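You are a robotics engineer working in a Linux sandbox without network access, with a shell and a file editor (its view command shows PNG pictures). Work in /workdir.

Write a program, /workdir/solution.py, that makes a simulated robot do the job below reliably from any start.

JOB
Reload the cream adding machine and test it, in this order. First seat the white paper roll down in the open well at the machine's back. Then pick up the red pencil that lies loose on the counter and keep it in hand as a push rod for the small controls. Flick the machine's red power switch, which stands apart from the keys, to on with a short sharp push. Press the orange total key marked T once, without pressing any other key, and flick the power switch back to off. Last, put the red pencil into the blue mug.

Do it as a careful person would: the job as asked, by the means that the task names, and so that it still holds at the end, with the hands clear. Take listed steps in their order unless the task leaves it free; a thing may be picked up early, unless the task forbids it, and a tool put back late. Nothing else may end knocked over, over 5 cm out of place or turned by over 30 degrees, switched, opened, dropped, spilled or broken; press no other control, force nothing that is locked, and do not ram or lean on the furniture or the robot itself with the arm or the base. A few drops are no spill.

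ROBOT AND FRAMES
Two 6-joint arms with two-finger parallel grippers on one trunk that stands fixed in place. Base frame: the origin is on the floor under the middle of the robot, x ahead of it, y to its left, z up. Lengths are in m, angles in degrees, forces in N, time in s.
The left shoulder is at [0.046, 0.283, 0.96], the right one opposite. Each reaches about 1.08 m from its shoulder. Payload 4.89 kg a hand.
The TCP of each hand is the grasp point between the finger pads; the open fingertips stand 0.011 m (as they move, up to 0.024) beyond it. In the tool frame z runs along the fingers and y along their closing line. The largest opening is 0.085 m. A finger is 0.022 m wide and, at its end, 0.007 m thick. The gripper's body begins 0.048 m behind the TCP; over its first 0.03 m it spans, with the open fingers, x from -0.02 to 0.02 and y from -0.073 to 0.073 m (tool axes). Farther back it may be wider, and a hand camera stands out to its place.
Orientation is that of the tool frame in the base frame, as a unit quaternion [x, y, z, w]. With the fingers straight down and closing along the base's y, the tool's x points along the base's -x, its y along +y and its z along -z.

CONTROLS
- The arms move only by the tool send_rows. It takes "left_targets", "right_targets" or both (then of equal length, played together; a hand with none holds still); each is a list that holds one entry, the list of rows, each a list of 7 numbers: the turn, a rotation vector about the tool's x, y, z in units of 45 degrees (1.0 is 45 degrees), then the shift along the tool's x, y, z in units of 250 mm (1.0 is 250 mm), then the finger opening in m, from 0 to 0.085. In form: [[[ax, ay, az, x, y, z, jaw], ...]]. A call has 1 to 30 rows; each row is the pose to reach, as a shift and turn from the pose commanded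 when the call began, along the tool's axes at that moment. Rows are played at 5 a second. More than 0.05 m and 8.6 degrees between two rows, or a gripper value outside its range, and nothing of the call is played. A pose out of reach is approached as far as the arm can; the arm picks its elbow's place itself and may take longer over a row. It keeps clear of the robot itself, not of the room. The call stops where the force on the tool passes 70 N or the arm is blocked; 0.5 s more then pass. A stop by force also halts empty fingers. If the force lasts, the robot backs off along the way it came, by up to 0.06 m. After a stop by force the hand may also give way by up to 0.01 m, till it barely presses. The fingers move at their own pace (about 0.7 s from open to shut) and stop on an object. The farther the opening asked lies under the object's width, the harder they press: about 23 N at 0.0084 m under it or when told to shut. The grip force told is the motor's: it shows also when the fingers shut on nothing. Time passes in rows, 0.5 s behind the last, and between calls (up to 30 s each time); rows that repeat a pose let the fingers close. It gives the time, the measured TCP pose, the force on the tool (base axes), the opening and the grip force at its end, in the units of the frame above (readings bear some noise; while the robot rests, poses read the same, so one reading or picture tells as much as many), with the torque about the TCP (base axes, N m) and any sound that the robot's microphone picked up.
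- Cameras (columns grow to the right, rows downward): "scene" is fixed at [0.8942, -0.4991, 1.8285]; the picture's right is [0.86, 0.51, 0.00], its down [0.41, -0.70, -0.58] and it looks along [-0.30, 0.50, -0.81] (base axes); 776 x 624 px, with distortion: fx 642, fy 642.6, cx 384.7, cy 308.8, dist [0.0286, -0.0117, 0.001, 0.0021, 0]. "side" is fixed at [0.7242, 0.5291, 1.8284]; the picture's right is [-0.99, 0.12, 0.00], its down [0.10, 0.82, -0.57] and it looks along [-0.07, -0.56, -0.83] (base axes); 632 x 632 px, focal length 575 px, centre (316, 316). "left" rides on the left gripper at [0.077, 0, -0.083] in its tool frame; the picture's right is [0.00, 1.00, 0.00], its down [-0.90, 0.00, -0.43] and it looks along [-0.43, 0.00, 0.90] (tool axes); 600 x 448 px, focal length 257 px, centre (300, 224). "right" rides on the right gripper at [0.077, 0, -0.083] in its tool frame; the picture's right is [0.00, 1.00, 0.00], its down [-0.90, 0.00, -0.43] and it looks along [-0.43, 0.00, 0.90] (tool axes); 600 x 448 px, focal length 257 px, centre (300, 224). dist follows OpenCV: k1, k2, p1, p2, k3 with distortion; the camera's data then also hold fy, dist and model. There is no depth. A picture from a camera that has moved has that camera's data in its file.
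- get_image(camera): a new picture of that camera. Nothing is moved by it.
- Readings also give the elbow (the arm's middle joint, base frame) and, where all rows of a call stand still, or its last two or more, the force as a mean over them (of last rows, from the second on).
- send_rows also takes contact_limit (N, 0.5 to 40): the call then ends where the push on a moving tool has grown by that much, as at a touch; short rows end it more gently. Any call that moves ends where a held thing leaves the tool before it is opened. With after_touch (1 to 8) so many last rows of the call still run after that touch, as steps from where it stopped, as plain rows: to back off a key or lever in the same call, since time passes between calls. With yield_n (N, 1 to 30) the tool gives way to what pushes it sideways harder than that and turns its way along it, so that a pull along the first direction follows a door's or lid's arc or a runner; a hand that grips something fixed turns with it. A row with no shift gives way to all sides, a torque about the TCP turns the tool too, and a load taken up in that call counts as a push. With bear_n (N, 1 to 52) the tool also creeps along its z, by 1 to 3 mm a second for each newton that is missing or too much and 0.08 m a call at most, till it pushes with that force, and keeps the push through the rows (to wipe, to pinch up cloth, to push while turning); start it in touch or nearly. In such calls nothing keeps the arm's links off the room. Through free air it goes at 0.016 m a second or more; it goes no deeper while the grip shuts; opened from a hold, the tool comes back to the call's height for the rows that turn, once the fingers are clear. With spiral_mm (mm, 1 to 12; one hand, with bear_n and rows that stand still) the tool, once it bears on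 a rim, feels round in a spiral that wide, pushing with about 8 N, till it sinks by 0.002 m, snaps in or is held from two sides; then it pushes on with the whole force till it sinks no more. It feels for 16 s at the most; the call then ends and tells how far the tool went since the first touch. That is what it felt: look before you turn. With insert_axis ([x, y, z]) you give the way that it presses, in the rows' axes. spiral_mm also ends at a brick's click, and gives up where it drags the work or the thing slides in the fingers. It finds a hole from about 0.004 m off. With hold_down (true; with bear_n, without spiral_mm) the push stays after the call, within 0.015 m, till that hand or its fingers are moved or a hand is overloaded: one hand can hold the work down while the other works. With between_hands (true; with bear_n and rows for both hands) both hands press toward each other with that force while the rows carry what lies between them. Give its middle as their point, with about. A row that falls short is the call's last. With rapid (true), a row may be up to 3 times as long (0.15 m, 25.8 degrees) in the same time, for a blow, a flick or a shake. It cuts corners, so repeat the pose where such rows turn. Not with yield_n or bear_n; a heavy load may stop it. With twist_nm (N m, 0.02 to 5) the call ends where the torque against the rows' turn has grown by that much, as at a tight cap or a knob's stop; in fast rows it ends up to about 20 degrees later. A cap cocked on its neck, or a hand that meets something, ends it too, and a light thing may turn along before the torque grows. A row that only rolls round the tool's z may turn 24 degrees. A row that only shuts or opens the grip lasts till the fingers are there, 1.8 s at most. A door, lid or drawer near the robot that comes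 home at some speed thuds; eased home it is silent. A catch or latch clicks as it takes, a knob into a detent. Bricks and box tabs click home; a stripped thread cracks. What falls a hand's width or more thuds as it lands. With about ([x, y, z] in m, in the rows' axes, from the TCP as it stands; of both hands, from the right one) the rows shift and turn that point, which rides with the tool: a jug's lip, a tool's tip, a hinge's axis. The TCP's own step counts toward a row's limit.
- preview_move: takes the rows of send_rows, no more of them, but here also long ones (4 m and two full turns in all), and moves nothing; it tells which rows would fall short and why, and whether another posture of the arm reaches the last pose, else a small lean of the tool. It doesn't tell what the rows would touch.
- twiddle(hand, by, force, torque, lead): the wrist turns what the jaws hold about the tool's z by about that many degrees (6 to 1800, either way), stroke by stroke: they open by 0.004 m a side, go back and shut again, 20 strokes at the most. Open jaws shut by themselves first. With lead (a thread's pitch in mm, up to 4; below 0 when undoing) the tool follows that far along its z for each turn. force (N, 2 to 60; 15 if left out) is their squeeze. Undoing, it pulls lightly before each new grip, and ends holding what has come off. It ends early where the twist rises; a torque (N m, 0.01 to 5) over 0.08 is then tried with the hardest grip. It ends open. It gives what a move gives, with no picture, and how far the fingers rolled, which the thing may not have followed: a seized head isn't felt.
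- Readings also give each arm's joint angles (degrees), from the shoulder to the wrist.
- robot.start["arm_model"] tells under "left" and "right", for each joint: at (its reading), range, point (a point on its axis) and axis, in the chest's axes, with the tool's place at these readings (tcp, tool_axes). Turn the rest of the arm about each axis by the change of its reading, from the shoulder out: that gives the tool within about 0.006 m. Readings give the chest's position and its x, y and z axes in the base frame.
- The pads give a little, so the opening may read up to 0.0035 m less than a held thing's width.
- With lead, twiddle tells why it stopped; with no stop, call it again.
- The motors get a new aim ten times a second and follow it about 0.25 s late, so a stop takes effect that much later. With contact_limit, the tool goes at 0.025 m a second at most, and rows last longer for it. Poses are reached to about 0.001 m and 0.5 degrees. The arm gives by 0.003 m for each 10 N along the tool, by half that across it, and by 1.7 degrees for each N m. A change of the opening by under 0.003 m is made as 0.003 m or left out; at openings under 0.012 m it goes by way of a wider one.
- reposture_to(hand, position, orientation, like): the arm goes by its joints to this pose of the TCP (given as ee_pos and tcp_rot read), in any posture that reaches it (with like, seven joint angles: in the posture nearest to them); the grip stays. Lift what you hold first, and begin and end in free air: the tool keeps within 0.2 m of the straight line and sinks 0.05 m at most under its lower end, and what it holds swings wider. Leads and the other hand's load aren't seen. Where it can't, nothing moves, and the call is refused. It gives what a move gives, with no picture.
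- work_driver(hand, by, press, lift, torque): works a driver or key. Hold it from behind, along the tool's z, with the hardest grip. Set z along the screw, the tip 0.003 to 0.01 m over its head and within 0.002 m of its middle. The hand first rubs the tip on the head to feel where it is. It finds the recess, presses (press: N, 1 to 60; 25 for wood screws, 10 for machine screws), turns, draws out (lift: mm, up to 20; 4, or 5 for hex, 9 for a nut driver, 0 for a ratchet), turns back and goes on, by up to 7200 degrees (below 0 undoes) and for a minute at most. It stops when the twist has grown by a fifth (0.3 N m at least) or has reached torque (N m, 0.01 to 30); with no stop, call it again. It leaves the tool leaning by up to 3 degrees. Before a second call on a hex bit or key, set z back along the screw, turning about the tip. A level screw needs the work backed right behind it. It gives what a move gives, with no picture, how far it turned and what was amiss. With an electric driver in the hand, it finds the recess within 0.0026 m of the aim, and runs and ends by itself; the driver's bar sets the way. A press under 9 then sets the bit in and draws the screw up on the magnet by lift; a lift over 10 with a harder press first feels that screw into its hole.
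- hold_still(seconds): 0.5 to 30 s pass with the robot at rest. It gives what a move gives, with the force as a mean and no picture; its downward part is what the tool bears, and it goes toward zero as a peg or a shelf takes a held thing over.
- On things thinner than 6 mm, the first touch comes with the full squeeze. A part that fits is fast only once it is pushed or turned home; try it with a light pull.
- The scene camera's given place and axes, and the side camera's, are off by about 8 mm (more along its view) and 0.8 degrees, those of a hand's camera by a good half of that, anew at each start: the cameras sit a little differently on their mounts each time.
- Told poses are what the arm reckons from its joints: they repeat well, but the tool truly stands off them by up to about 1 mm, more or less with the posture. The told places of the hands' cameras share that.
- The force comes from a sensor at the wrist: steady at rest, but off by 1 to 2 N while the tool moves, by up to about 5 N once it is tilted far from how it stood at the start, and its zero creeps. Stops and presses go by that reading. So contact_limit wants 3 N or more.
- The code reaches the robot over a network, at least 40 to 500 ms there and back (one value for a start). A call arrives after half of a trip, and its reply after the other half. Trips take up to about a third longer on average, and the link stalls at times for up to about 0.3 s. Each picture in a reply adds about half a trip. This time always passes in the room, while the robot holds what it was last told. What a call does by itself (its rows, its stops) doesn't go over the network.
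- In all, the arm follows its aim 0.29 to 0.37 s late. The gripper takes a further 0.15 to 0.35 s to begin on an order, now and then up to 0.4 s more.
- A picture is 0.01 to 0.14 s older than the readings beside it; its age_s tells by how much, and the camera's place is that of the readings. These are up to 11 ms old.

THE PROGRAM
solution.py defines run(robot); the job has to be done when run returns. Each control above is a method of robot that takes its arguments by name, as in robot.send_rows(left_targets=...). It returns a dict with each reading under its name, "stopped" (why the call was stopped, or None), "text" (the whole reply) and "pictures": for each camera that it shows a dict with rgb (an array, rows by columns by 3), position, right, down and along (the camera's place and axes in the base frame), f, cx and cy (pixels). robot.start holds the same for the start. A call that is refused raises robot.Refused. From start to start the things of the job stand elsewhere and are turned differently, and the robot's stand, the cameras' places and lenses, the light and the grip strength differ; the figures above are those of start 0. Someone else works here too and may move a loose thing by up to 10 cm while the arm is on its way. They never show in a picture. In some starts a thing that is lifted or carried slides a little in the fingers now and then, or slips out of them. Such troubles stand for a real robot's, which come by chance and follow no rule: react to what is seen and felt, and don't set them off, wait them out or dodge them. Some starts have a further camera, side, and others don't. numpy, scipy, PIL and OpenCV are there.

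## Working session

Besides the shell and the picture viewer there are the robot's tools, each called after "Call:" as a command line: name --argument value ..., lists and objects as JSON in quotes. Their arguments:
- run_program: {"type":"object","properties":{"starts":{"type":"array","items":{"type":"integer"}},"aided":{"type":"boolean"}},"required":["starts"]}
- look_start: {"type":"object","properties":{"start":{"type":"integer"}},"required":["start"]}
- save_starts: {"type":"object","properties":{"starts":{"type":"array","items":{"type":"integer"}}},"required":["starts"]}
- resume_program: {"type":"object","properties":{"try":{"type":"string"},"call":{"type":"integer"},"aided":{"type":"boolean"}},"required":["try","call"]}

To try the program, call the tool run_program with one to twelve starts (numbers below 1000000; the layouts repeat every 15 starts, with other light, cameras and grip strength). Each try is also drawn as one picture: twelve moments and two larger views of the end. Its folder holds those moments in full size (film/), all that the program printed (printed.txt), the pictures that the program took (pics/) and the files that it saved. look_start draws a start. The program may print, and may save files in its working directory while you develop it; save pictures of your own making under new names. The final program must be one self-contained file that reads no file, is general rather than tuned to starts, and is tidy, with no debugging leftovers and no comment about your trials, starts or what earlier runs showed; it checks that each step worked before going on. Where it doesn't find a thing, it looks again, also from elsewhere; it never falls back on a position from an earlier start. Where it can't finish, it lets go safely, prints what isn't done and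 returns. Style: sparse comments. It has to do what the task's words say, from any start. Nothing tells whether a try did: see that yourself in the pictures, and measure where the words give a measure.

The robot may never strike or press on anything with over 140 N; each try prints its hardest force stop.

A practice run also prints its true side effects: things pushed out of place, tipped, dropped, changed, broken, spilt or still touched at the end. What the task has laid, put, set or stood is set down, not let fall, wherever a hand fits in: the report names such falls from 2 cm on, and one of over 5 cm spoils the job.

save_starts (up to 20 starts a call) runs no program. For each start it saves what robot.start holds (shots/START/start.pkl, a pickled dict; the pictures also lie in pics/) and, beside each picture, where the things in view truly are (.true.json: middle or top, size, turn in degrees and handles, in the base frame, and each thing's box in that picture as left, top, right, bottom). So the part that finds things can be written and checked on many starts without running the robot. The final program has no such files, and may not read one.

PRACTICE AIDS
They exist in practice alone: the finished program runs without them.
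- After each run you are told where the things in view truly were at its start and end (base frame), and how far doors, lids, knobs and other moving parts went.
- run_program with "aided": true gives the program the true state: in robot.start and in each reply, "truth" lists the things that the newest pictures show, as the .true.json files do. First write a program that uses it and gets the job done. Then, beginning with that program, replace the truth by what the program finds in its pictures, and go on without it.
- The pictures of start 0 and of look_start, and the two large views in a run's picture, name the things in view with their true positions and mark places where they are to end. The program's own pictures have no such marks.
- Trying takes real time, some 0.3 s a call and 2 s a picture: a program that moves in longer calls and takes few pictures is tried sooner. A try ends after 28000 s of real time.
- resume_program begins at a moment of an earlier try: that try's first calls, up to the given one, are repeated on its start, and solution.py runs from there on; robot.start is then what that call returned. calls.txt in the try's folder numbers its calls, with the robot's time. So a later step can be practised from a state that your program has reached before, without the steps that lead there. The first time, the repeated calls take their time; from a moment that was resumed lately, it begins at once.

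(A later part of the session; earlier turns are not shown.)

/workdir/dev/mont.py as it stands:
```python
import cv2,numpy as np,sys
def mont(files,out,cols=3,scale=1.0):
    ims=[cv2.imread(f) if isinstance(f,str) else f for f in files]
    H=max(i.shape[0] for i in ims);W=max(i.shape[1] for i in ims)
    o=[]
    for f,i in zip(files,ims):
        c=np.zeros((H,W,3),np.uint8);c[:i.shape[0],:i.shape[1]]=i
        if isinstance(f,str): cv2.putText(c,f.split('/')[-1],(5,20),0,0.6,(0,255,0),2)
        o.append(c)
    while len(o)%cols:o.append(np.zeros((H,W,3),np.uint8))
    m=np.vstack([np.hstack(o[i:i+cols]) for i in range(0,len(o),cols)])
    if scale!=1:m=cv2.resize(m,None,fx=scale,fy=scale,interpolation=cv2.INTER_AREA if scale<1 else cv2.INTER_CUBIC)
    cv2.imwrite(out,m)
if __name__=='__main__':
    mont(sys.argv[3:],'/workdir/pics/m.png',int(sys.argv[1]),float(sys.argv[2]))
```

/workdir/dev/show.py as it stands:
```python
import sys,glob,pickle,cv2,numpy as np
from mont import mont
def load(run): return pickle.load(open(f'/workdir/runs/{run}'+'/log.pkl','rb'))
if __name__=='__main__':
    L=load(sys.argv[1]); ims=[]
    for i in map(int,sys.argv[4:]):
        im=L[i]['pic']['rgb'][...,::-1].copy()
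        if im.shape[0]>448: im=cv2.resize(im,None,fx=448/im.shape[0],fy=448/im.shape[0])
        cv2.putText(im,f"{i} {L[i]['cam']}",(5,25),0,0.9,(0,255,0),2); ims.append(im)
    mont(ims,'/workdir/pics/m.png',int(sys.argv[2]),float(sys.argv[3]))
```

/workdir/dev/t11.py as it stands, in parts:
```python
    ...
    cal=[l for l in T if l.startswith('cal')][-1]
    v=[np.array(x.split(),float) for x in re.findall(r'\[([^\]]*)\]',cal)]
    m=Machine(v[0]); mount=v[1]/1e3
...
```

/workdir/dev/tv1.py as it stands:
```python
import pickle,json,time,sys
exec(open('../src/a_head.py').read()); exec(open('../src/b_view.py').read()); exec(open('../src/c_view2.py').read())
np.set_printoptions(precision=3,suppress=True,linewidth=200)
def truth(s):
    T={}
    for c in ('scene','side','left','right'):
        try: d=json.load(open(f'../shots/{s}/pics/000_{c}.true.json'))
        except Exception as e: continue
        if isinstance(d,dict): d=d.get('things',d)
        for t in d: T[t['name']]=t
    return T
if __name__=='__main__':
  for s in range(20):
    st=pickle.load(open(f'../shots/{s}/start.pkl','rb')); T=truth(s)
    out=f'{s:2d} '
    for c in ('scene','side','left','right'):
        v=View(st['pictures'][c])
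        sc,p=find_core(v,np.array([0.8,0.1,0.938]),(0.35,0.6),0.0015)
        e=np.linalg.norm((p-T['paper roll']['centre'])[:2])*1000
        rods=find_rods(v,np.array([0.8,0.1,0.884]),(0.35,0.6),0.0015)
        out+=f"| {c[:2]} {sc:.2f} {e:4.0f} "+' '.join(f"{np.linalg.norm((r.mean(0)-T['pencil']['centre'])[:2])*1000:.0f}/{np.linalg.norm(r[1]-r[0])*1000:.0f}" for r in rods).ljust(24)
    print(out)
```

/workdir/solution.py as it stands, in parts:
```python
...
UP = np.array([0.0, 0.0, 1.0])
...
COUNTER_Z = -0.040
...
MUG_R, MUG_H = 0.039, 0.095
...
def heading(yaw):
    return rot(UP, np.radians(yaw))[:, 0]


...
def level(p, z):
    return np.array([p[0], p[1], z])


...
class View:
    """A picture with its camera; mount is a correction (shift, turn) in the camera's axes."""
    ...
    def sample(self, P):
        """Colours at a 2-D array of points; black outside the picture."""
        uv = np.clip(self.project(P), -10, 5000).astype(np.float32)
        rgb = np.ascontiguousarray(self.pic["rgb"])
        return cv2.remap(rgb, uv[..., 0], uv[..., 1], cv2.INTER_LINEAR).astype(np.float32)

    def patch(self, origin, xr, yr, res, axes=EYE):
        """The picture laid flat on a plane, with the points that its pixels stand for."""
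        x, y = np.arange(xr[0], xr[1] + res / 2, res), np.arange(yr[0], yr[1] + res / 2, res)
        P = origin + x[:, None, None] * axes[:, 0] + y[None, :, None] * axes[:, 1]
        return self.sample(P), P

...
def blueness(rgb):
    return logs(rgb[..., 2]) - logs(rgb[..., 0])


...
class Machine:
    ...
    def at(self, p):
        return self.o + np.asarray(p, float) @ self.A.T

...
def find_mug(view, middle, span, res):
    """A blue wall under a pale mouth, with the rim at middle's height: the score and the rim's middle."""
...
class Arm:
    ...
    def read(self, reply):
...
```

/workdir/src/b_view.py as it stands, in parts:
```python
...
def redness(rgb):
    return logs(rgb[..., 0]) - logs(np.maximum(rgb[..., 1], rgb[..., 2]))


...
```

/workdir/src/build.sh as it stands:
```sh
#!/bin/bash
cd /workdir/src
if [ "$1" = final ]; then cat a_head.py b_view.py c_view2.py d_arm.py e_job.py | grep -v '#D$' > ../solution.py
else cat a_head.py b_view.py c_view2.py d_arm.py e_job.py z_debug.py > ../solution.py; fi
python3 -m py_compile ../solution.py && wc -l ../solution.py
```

Call:
resume_program --try "014_start1015" --call 137

```text
start 1015: the program ran to its end; ended at 269 s after 25 calls; force stops 0; side effects: none; picture: runs/015_start1015/film.png
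truly, at the start (base frame, m): paper roll middle [0.75, 0.4, 0.909], turned 0.0 degrees; adding machine roll well top [1.008, 0.17, 0.896], turned -90.0 degrees; pencil middle [0.74, 0.127, 0.883], turned 94.0 degrees; adding machine switch middle [0.87, 0.114, 0.921], slid to 0.0 (shut 0.0, open 0.012); adding machine total key middle [0.792, 0.146, 0.917], slid to -0.0 (shut 0.0, open 0.003); mug middle [0.696, -0.136, 0.927], turned -83.0 degrees
truly, at the end (base frame, m): paper roll middle [1.008, 0.17, 0.924], turned -8.0 degrees; adding machine roll well top [1.008, 0.17, 0.896], turned -90.0 degrees; pencil middle [1.039, 0.005, 0.883], turned -162.0 degrees; adding machine switch middle [0.87, 0.102, 0.921], slid to 0.012 (shut 0.0, open 0.012); adding machine total key middle [0.792, 0.146, 0.917], slid to -0.0 (shut 0.0, open 0.003); mug middle [0.696, -0.136, 0.927], turned -83.0 degrees; adding machine clear key middle [0.87, 0.146, 0.917], slid to -0.0 (shut 0.0, open 0.003); adding machine minus key middle [0.844, 0.146, 0.917], slid to -0.0 (shut 0.0, open 0.003); adding machine plus key middle [0.818, 0.146, 0.917], slid to -0.0 (shut 0.0, open 0.003); adding machine nine key middle [0.87, 0.178, 0.917], slid to -0.0 (shut 0.0, open 0.003); adding machine middle [0.91, 0.17, 0.913], turned -90.0 degrees; adding machine six key middle [0.844, 0.178, 0.917], slid to -0.0 (shut 0.0, open 0.003); adding machine three key middle [0.818, 0.178, 0.917], slid to -0.0 (shut 0.0, open 0.003); adding machine eight key middle [0.87, 0.204, 0.917], slid to -0.0 (shut 0.0, open 0.003); adding machine five key middle [0.844, 0.204, 0.917], slid to -0.0 (shut 0.0, open 0.003); adding machine two key middle [0.818, 0.204, 0.917], slid to -0.0 (shut 0.0, open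 0.003)
truly, parts that move: adding machine switch slides from 0 (shut) to 12 (open) mm: 0 at the start, 0 to 12 on the way, 12 at the end; adding machine total key slides from 0 (shut) to 3 (open) mm: -0 at the start, -0 to 3 on the way, -0 at the end; adding machine three key slides from 0 (shut) to 3 (open) mm: -0 at the start, -0 to -0 on the way, -0 at the end; adding machine six key slides from 0 (shut) to 3 (open) mm: -0 at the start, -0 to -0 on the way, -0 at the end; adding machine two key slides from 0 (shut) to 3 (open) mm: -0 at the start, -0 to -0 on the way, -0 at the end; adding machine five key slides from 0 (shut) to 3 (open) mm: -0 at the start, -0 to -0 on the way, -0 at the end; adding machine plus key slides from 0 (shut) to 3 (open) mm: -0 at the start, -0 to -0 on the way, -0 at the end; adding machine zero key slides from 0 (shut) to 3 (open) mm: -0 at the start, -0 to -0 on the way, -0 at the end
-21.0 [ 0.  -0.5  0.1] 0.0 20.5 0 None
-19.6 [ 0.1 -0.3  0.4] 0.0 20.9 0 None
-18.7 [ 0.4 -0.3  0.6] 0.0 20.9 0 None
-17.3 [ 0.3 -0.4  0. ] 0.0 21.2 0 None
-16.6 [ 0.2 -0.1  0.1] 0.0 21.0 0 None
-15.5 [ 0.  -0.2  0.4] 0.0 20.6 0 None
-14.8 [-0.6 -0.3  0. ] 0.0 20.7 0 None
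-13.7 [ 0.  -0.8  0. ] 0.0 20.5 0 None
-12.9 [-0.3 -0.8  0.7] 0.0 20.8 0 None
-11.7 [-0.2 -0.8  0.5] 0.0 20.7 0 None
-10.6 [ 0.4 -0.4  0.3] 0.0 20.6 0 None
-9.7 [ 0.6 -0.2  0.6] 0.0 21.3 0 None
-9.0 [0.5 0.  0.4] 0.0 20.6 0 None
-7.9 [ 0.8 -0.2  0.7] 0.0 21.1 0 None
-6.7 [ 0.4 -0.5  0.4] 0.0 20.7 0 None
-5.9 [ 0.  -0.9  0. ] 0.0 21.1 0 None
-4.9 [0.2 0.  0.4] 0.0 20.9 0 None
-4.0 [ 0.4 -0.1  0.4] 0.0 20.5 0 None
-2.8 [ 0.2 -0.1  0.6] 0.0 20.7 0 None
-1.5 [0.4 0.  0.4] 0.0 20.6 0 None
-0.3 [ 0.7 -0.3  0.2] 0.0 21.2 0 None
0.2 [ 1.   0.2 -0.1] 0.0 20.6 0 None
0.0
```

```bash
cd /workdir && for s in 6 16 13 11 2022; do echo "## $s"; grep -E '^(held|grasp|offset F|approach|in hand|roll top|==)' runs/014_start$s/dbg.txt | sed 's/np.float64//g; s/  */ /g' | awk '/^held/{gsub(/[\[\]]/," "); printf "(%.1f %.1f %.1f° w%.1f) ", $2, $4-$2*sin($5/57.3)/cos($5/57.3), $5, $6*1000; next} /^==/{printf "| "; next} /^in hand/{gsub(/[\[\]]/," "); printf "ih(%.1f %.1f %.1f) ",$3,$4,$5; next} {printf "%s ", $1}'; echo; done
cat src/a_head.py src/b_view.py src/c_view2.py src/d_arm.py > solution.py; cat >> solution.py <<'E'

def dbg(*a): pass
def run(robot):
    ims=[]
    for k in range(10):
        r=robot.hold_still(seconds=8)
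        pic=robot.get_image(camera="right")["pictures"]["right"]
        im=pic["rgb"].astype(np.float32)
        red=redness(im)[100:400,280:320]>0.6
        rows=np.flatnonzero(red.sum(1)>3)
        print(r['t'], r['right_gripper_width'], r['right_grasp_force'], rows[:1]+100, red[-1].sum())
E
```

```text
## 6
| | roll approach approach ih(-0.6 0.8 1.3) ih(0.3 0.2 0.1) roll | grasp (45.5 21.0 -0.2° w8.1) (46.0 20.9 0.0° w8.1) | (46.0 21.2 0.1° w8.1) (47.0 20.9 -0.0° w8.1) | (46.5 21.0 0.1° w8.1) (46.5 20.9 -0.1° w8.1) | (46.5 20.5 -0.4° w8.1) 
## 16
| | roll approach approach ih(-2.0 -1.1 -0.4) ih(-0.1 0.6 0.1) roll | grasp (47.5 19.9 -0.2° w7.9) (47.5 20.7 0.2° w7.9) | (47.5 20.0 0.3° w7.9) (47.5 20.7 0.0° w7.9) | (48.0 20.6 0.2° w7.9) (48.0 20.3 0.2° w7.9) | (47.0 19.8 -0.4° w7.7) (47.5 19.4 -0.4° w7.7) 
## 13
| | roll approach approach ih(0.5 0.1 1.2) ih(-0.1 0.1 -0.3) roll | grasp (47.5 20.1 -0.2° w7.9) (47.0 20.3 0.4° w7.9) | (47.0 19.9 0.0° w7.9) (48.0 19.7 0.3° w7.9) (47.0 19.3 0.0° w7.9) | (47.5 19.7 0.3° w7.6) (48.0 19.5 0.1° w7.6) | (47.5 18.7 -0.3° w7.6) (47.5 18.8 -0.5° w7.6) 
## 11
| | roll approach approach ih(-0.2 0.2 1.2) ih(0.2 0.3 -0.0) roll | grasp (47.5 19.6 -0.2° w7.9) (47.0 19.5 0.2° w7.6) | (46.6 17.5 0.7° w6.8) (47.5 18.0 0.0° w6.8) | (47.6 18.0 0.2° w6.8) (46.5 18.1 0.1° w6.8) | (46.9 17.6 -1.1° w6.8) (47.4 17.4 -1.1° w6.8) (47.4 17.2 -1.1° w6.8) 
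## 2022
| | roll approach approach ih(-0.3 -0.1 3.4) ih(-0.2 0.1 -0.2) roll | grasp (48.0 21.0 0.2° w8.0) (47.5 21.5 0.3° w8.0) | (47.0 20.1 0.4° w8.0) (48.0 20.5 0.3° w8.0) | (47.5 20.8 0.2° w8.0) (48.0 20.8 -0.2° w8.0) | (48.5 20.6 -0.5° w8.0) (48.0 20.9 -0.5° w8.0) 
```

Call:
resume_program --try "014_start1015" --call 137

```text
start 1015: the program ran to its end; ended at 323 s after 20 calls; force stops 0; side effects: none; picture: runs/016_start1015/film.png
truly, at the start (base frame, m): paper roll middle [0.75, 0.4, 0.909], turned 0.0 degrees; adding machine roll well top [1.008, 0.17, 0.896], turned -90.0 degrees; pencil middle [0.74, 0.127, 0.883], turned 94.0 degrees; adding machine switch middle [0.87, 0.114, 0.921], slid to 0.0 (shut 0.0, open 0.012); adding machine total key middle [0.792, 0.146, 0.917], slid to -0.0 (shut 0.0, open 0.003); mug middle [0.696, -0.136, 0.927], turned -83.0 degrees
truly, at the end (base frame, m): paper roll middle [1.008, 0.17, 0.924], turned -8.0 degrees; adding machine roll well top [1.008, 0.17, 0.896], turned -90.0 degrees; pencil middle [1.039, 0.005, 0.883], turned -162.0 degrees; adding machine switch middle [0.87, 0.102, 0.921], slid to 0.012 (shut 0.0, open 0.012); adding machine total key middle [0.792, 0.146, 0.917], slid to -0.0 (shut 0.0, open 0.003); mug middle [0.696, -0.136, 0.927], turned -83.0 degrees; adding machine clear key middle [0.87, 0.146, 0.917], slid to -0.0 (shut 0.0, open 0.003); adding machine minus key middle [0.844, 0.146, 0.917], slid to -0.0 (shut 0.0, open 0.003); adding machine plus key middle [0.818, 0.146, 0.917], slid to -0.0 (shut 0.0, open 0.003); adding machine nine key middle [0.87, 0.178, 0.917], slid to -0.0 (shut 0.0, open 0.003); adding machine middle [0.91,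 0.17, 0.913], turned -90.0 degrees; adding machine six key middle [0.844, 0.178, 0.917], slid to -0.0 (shut 0.0, open 0.003); laminator switch middle [0.91, -0.079, 0.962], slid to 0.0 (shut 0.0, open 0.012); adding machine three key middle [0.818, 0.178, 0.917], slid to -0.0 (shut 0.0, open 0.003); adding machine eight key middle [0.87, 0.204, 0.917], slid to -0.0 (shut 0.0, open 0.003); adding machine five key middle [0.844, 0.204, 0.917], slid to -0.0 (shut 0.0, open 0.003)
truly, parts that move: adding machine switch slides from 0 (shut) to 12 (open) mm: 0 at the start, 0 to 12 on the way, 12 at the end; adding machine total key slides from 0 (shut) to 3 (open) mm: -0 at the start, -0 to -0 on the way, -0 at the end; adding machine clear key slides from 0 (shut) to 3 (open) mm: -0 at the start, -0 to -0 on the way, -0 at the end; adding machine minus key slides from 0 (shut) to 3 (open) mm: -0 at the start, -0 to -0 on the way, -0 at the end; adding machine plus key slides from 0 (shut) to 3 (open) mm: -0 at the start, -0 to -0 on the way, -0 at the end; adding machine nine key slides from 0 (shut) to 3 (open) mm: -0 at the start, -0 to -0 on the way, -0 at the end; adding machine six key slides from 0 (shut) to 3 (open) mm: -0 at the start, -0 to -0 on the way, -0 at the end; laminator switch slides from 0 (shut) to 12 (open) mm: 0 at the start, 0 to 0 on the way, 0 at the end
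242.0 0.0 20.4 [] 0
250.9 0.0 20.5 [] 0
259.8 0.0 20.1 [] 0
268.8 0.0 21.5 [] 0
277.7 0.0 21.0 [] 0
286.6 0.0 21.5 [] 0
295.6 0.0 20.7 [] 0
304.7 0.0 20.6 [] 0
313.6 0.0 20.7 [] 0
322.5 0.0 21.0 [] 0
```

```bash
cd /workdir && sed -n '125,133p' runs/014_start1015/calls.txt | tr '\n' ';'
cat src/a_head.py src/b_view.py src/c_view2.py src/d_arm.py > solution.py; cat >> solution.py <<'E'

def dbg(*a): pass
def run(robot):
    def probe(r):
        pic=robot.get_image(camera="right")["pictures"]["right"]
        im=pic["rgb"].astype(np.float32)
        red=redness(im)[100:440,270:330]>0.6
        rows=np.flatnonzero(red.sum(1)>3)
        print(r['t'], r['right_gripper_width'], rows[:1]+100, red[-1].sum(), r['stopped'], end=' | ')
    for k in range(4):
        probe(robot.hold_still(seconds=10))
    print()
    for k in range(10):
        s=0.3 if k%2==0 else -0.3
        probe(robot.send_rows(right_targets=[[[0,0,0,-abs(s)*0.03*i*(1 if k%2==0 else -1),s*i/6,0,0.0] for i in range(1,7)]]))
E
```

```text
125 221.0 s send_rows;126 222.2 s send_rows;127 223.4 s send_rows;128 224.5 s send_rows;129 224.7 s get_image;130 226.0 s send_rows;131 226.2 s get_image;132 226.7 s get_image;133 228.8 s send_rows;
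```

Call:
resume_program --try "014_start1015" --call 128

```text
start 1015: the program ran to its end; ended at 292 s after 28 calls; force stops 0; side effects: blunt pencil is still touched; picture: runs/017_start1015/film.png
truly, at the start (base frame, m): paper roll middle [0.75, 0.4, 0.909], turned 0.0 degrees; adding machine roll well top [1.008, 0.17, 0.896], turned -90.0 degrees; pencil middle [0.74, 0.127, 0.883], turned 94.0 degrees; adding machine switch middle [0.87, 0.114, 0.921], slid to 0.0 (shut 0.0, open 0.012); adding machine total key middle [0.792, 0.146, 0.917], slid to -0.0 (shut 0.0, open 0.003); mug middle [0.696, -0.136, 0.927], turned -83.0 degrees
truly, at the end (base frame, m): paper roll middle [1.008, 0.17, 0.924], turned -8.0 degrees; adding machine roll well top [1.008, 0.17, 0.896], turned -90.0 degrees; pencil middle [0.832, 0.137, 1.024], turned 168.0 degrees; adding machine switch middle [0.87, 0.102, 0.921], slid to 0.012 (shut 0.0, open 0.012); adding machine total key middle [0.792, 0.146, 0.917], slid to -0.0 (shut 0.0, open 0.003); mug middle [0.696, -0.136, 0.927], turned -83.0 degrees; adding machine plus key middle [0.818, 0.146, 0.917], slid to -0.0 (shut 0.0, open 0.003); adding machine three key middle [0.818, 0.178, 0.917], slid to -0.0 (shut 0.0, open 0.003); adding machine minus key middle [0.844, 0.146, 0.917], slid to -0.0 (shut 0.0, open 0.003); adding machine six key middle [0.844, 0.178, 0.917], slid to -0.0 (shut 0.0, open 0.003); adding machine zero key middle [0.792, 0.204, 0.917], slid to -0.0 (shut 0.0, open 0.003); adding machine two key middle [0.818, 0.204, 0.917], slid to -0.0 (shut 0.0, open 0.003); adding machine clear key middle [0.87, 0.146, 0.917], slid to -0.0 (shut 0.0, open 0.003); adding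 machine five key middle [0.844, 0.204, 0.917], slid to -0.0 (shut 0.0, open 0.003); adding machine nine key middle [0.87, 0.178, 0.917], slid to -0.0 (shut 0.0, open 0.003); adding machine one key middle [0.818, 0.23, 0.917], slid to -0.0 (shut 0.0, open 0.003)
truly, parts that move: adding machine switch slides from 0 (shut) to 12 (open) mm: 0 at the start, 0 to 12 on the way, 12 at the end; adding machine total key slides from 0 (shut) to 3 (open) mm: -0 at the start, -0 to 3 on the way, -0 at the end; adding machine three key slides from 0 (shut) to 3 (open) mm: -0 at the start, -0 to -0 on the way, -0 at the end; adding machine six key slides from 0 (shut) to 3 (open) mm: -0 at the start, -0 to -0 on the way, -0 at the end; adding machine two key slides from 0 (shut) to 3 (open) mm: -0 at the start, -0 to -0 on the way, -0 at the end; adding machine five key slides from 0 (shut) to 3 (open) mm: -0 at the start, -0 to -0 on the way, -0 at the end; adding machine plus key slides from 0 (shut) to 3 (open) mm: -0 at the start, -0 to -0 on the way, -0 at the end; adding machine zero key slides from 0 (shut) to 3 (open) mm: -0 at the start, -0 to -0 on the way, -0 at the end
235.2 0.0068 [164] 0 None | 246.1 0.0068 [164] 0 None | 257.1 0.0068 [164] 0 None | 268.0 0.0068 [164] 0 None | 
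270.3 0.0068 [203] 0 None | 272.7 0.0068 [164] 0 None | 274.9 0.0068 [201] 0 None | 277.2 0.0068 [164] 0 None | 279.5 0.0068 [201] 0 None | 281.9 0.0068 [164] 0 None | 284.1 0.0068 [201] 0 None | 286.5 0.0068 [164] 0 None | 288.8 0.0068 [201] 0 None | 291.1 0.0068 [165] 0 None |
```

```bash
cd /workdir/dev && python3 show.py 014_start8 3 0.8 45 48 51
```

```text
(no output)
```

View /workdir/pics/m.png

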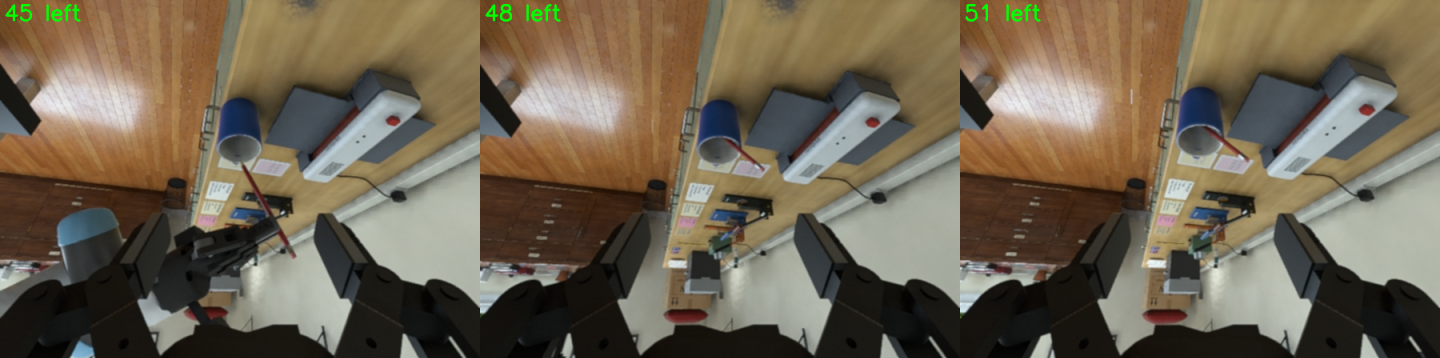

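```bash
cd /workdir && src/build.sh && cd dev && cat > tm.py <<'E'
import sys,pickle,numpy as np,re,glob,json
sys.path.insert(0,'/workdir')
from solution import *
import solution as S
def new(view, middle, span, res):
    _, P = view.patch(middle, (-span[0], span[0]), (-span[1], span[1]), res)
    toward = (view.c - P) * (1, 1, 0)
    toward /= np.linalg.norm(toward, axis=-1, keepdims=True) + 1e-9
    sideways = np.cross(UP, toward)
    def mean(measure, radius, angles, depths=(0,)):
        return np.mean([measure(view.sample(P + radius * (np.cos(a) * toward + np.sin(a) * sideways) - d * UP))
                        for a in np.radians(angles) for d in depths], 0)
    def blue(rgb):
        return np.clip((blueness(rgb) - 0.3) / 0.35, 0, 1)
    def pale(rgb):
        return np.clip(1.3 - abs(blueness(rgb) + 0.05) / 0.3, 0, 1) * np.clip(rgb.min(-1) / 60, 0, 1)
    wall = mean(blue, MUG_R, range(-60, 61, 30), (0.008, 0.045, 0.085))
    mouth = mean(pale, MUG_R - 0.008, range(0, 360, 30))
    beyond = mean(lambda rgb: np.maximum(blue(rgb), pale(rgb)), MUG_R + 0.006, range(90, 271, 30))
    under = mean(blue, MUG_R + 0.005, range(-60, 61, 20), (MUG_H,))
    score = wall * mouth * (1 - 0.3 * beyond) * (1 - 0.7 * under)
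    best = (score > 0.93 * score.max()) & (np.linalg.norm(P - P[np.unravel_index(score.argmax(), score.shape)], axis=-1) < 0.02)
    return score.max(), P[best].mean(0) if best.any() else middle
def truth(s):
    for f in glob.glob(f'/workdir/shots/{s%15}/pics/*scene*.true.json')+glob.glob(f'/workdir/shots/{s%15}/*scene*.true.json'):
        T=json.load(open(f)); T=T if isinstance(T,list) else list(T.values())[0]
        for t in T:
            if t['name']=='mug': return t
for d in sorted(glob.glob('/workdir/runs/01[34]_*')):
    s=int(d.split('start')[1]); t=truth(s)
    yaw=[v for k,v in t.items() if 'turn' in k][0]
    ax=np.array(t['middle'])-0.013*heading(yaw)
    L=pickle.load(open(d+'/log.pkl','rb')); T=open(d+'/dbg.txt').read().split('\n')
    cal=[l for l in T if l.startswith('cal')][-1]
    v=[np.array(x.split(),float) for x in re.findall(r'\[([^\]]*)\]',cal)]
    m=Machine(v[0]); out=[]
    for i,l in enumerate(T):
        if l.startswith('mug') and 'pic' in T[i-1]:
            k=int(T[i-1].split()[2]); view=View(L[k]['pic'],v[1]/1e3)
            g=level(ax,m.counter+MUG_H)+(0.011,0.017,0)
            a,b=find_mug(view,g,(.15,.15),.003),new(view,g,(.15,.15),.003)
            out.append('%.2f:%d/%.2f:%d'%(a[0],np.linalg.norm((a[1]-ax)[:2])*1e3,b[0],np.linalg.norm((b[1]-ax)[:2])*1e3))
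    fx=[]
    for l in L:
        if l['cam'] in('scene','side') and len(fx)<2:
            view=View(l['pic']); g=m.at((0.08,0,COUNTER_Z+MUG_H))
            a,b=find_mug(view,g,(.3,.62),.006),new(view,g,(.3,.62),.006)
            fx.append(l['cam']+' %.2f:%d/%.2f:%d'%(a[0],np.linalg.norm((a[1]-ax)[:2])*1e3,b[0],np.linalg.norm((b[1]-ax)[:2])*1e3))
    print(s,*out[:3],'|',*fx)
E
python3 tm.py
```

```text
1380 ../solution.pyTraceback (most recent call last):
  File "/workdir/dev/tm.py", line 30, in <module>
    s=int(d.split('start')[1]); t=truth(s)
                                  ~~~~~^^^
  File "/workdir/dev/tm.py", line 27, in truth
    for t in T:
             ^
TypeError: 'float' object is not iterable
```

```bash
cd /workdir/dev && grep -A4 'def truth' tv1.py; python3 - <<'E'
import json,glob
f=glob.glob('/workdir/shots/8/**/*scene*.true.json',recursive=True)[0]
T=json.load(open(f)); print(T.keys()); print([t for t in T['things'] if t['name']=='mug'])
E
```

```text
def truth(s):
    T={}
    for c in ('scene','side','left','right'):
        try: d=json.load(open(f'../shots/{s}/pics/000_{c}.true.json'))
        except Exception as e: continue
dict_keys(['time_s', 'things'])
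[{'name': 'mug', 'centre': [0.696, -0.263, 0.927], 'size': [0.116, 0.078, 0.095], 'yaw': -81.0, 'tilt': 0, 'foot_top_z': [0.88, 0.975], 'handles': [[0.704, -0.316, 0.935]], 'box': [334, 455, 394, 549]}]
```

```bash
cd /workdir/dev && sed -i "s/T=T if isinstance(T,list) else list(T.values())\[0\]/T=T['things']/; s/yaw=\[v for.*/yaw=t['yaw']/; s/t\['middle'\])-0.013/t['centre'])-0.019/" tm.py && python3 tm.py
```

```text
1 0.64:0/0.53:3 0.69:2/0.59:2 0.59:1/0.55:7 | scene 0.59:7/0.60:7 side 0.64:9/0.62:9
10 | scene 0.72:24/0.59:21 side 0.81:3/0.75:3
12 0.57:3/0.45:4 0.56:3/0.44:4 0.48:5/0.40:8 | scene 0.80:9/0.56:9 side 0.83:11/0.72:12
4 0.76:5/0.65:5 0.69:6/0.63:7 | scene 0.69:12/0.50:15 side 0.77:17/0.69:17
7 0.65:6/0.55:5 0.57:8/0.51:8 | scene 0.47:16/0.25:13 side 0.61:10/0.50:13
9 0.62:2/0.54:3 0.58:6/0.50:7 | scene 0.50:2/0.28:2 side 0.65:13/0.56:10
10 | scene 0.71:24/0.57:20 side 0.81:3/0.75:3
1015 0.82:5/0.65:5 0.81:5/0.65:5 0.80:5/0.65:5 | scene 0.60:9/0.37:9 side 0.80:6/0.72:4
11 0.78:5/0.64:4 0.78:5/0.62:3 0.75:3/0.64:1 | scene 0.25:3/0.10:3 side 0.60:20/0.58:20
13 0.65:2/0.52:4 0.63:1/0.50:2 0.66:7/0.50:6 | scene 0.79:5/0.69:5 side 0.76:9/0.58:10
16 0.70:2/0.61:3 0.72:1/0.63:2 0.61:2/0.53:4 | scene 0.83:2/0.79:2 side 0.32:1/0.17:3
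2022 0.65:2/0.56:4 0.62:1/0.51:2 0.58:5/0.50:6 | scene 0.74:10/0.58:10 side 0.75:15/0.61:12
6 0.78:3/0.72:2 0.72:5/0.63:3 | scene 0.65:33/0.60:32 side 0.45:6/0.21:6
8 0.57:3/0.55:4 0.53:31/0.49:5 0.50:29/0.50:5 | scene 0.59:14/0.42:14 side 0.72:10/0.66:7
```

```bash
cd /workdir/dev && sed -i "s/blueness(rgb) - 0.3) \/ 0.35/blueness(rgb) - 0.15) \/ 0.35/" tm.py && python3 tm.py | awk '{print}' | cut -c1-130
```

```text
1 0.64:0/0.65:1 0.69:2/0.72:3 0.59:1/0.61:3 | scene 0.59:7/0.66:7 side 0.64:9/0.66:9
10 | scene 0.72:24/0.65:23 side 0.81:3/0.83:3
12 0.57:3/0.57:5 0.56:3/0.55:4 0.48:5/0.48:7 | scene 0.80:9/0.71:9 side 0.83:11/0.79:9
4 0.76:5/0.74:7 0.69:6/0.68:7 | scene 0.69:12/0.59:15 side 0.77:17/0.78:17
7 0.65:6/0.64:5 0.57:8/0.59:8 | scene 0.47:16/0.46:16 side 0.61:10/0.59:13
9 0.62:2/0.63:4 0.58:6/0.59:8 | scene 0.50:2/0.50:2 side 0.65:13/0.64:12
10 | scene 0.71:24/0.65:23 side 0.81:3/0.82:3
1015 0.82:5/0.79:5 0.81:5/0.79:7 0.80:5/0.78:5 | scene 0.60:9/0.47:9 side 0.80:6/0.84:6
11 0.78:5/0.80:4 0.78:5/0.77:5 0.75:3/0.75:3 | scene 0.25:3/0.26:3 side 0.60:20/0.63:20
13 0.65:2/0.64:3 0.63:1/0.63:2 0.66:7/0.58:3 | scene 0.79:5/0.79:5 side 0.76:9/0.71:12
16 0.70:2/0.74:3 0.72:1/0.74:3 0.61:2/0.61:4 | scene 0.83:2/0.86:2 side 0.32:1/0.34:2
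2022 0.65:2/0.65:4 0.62:1/0.63:5 0.58:5/0.55:3 | scene 0.74:10/0.69:10 side 0.75:15/0.70:14
6 0.78:3/0.79:2 0.72:5/0.68:3 | scene 0.65:33/0.69:33 side 0.45:6/0.43:6
8 0.57:3/0.64:5 0.53:31/0.57:5 0.50:29/0.54:5 | scene 0.59:14/0.53:14 side 0.72:10/0.73:9
```

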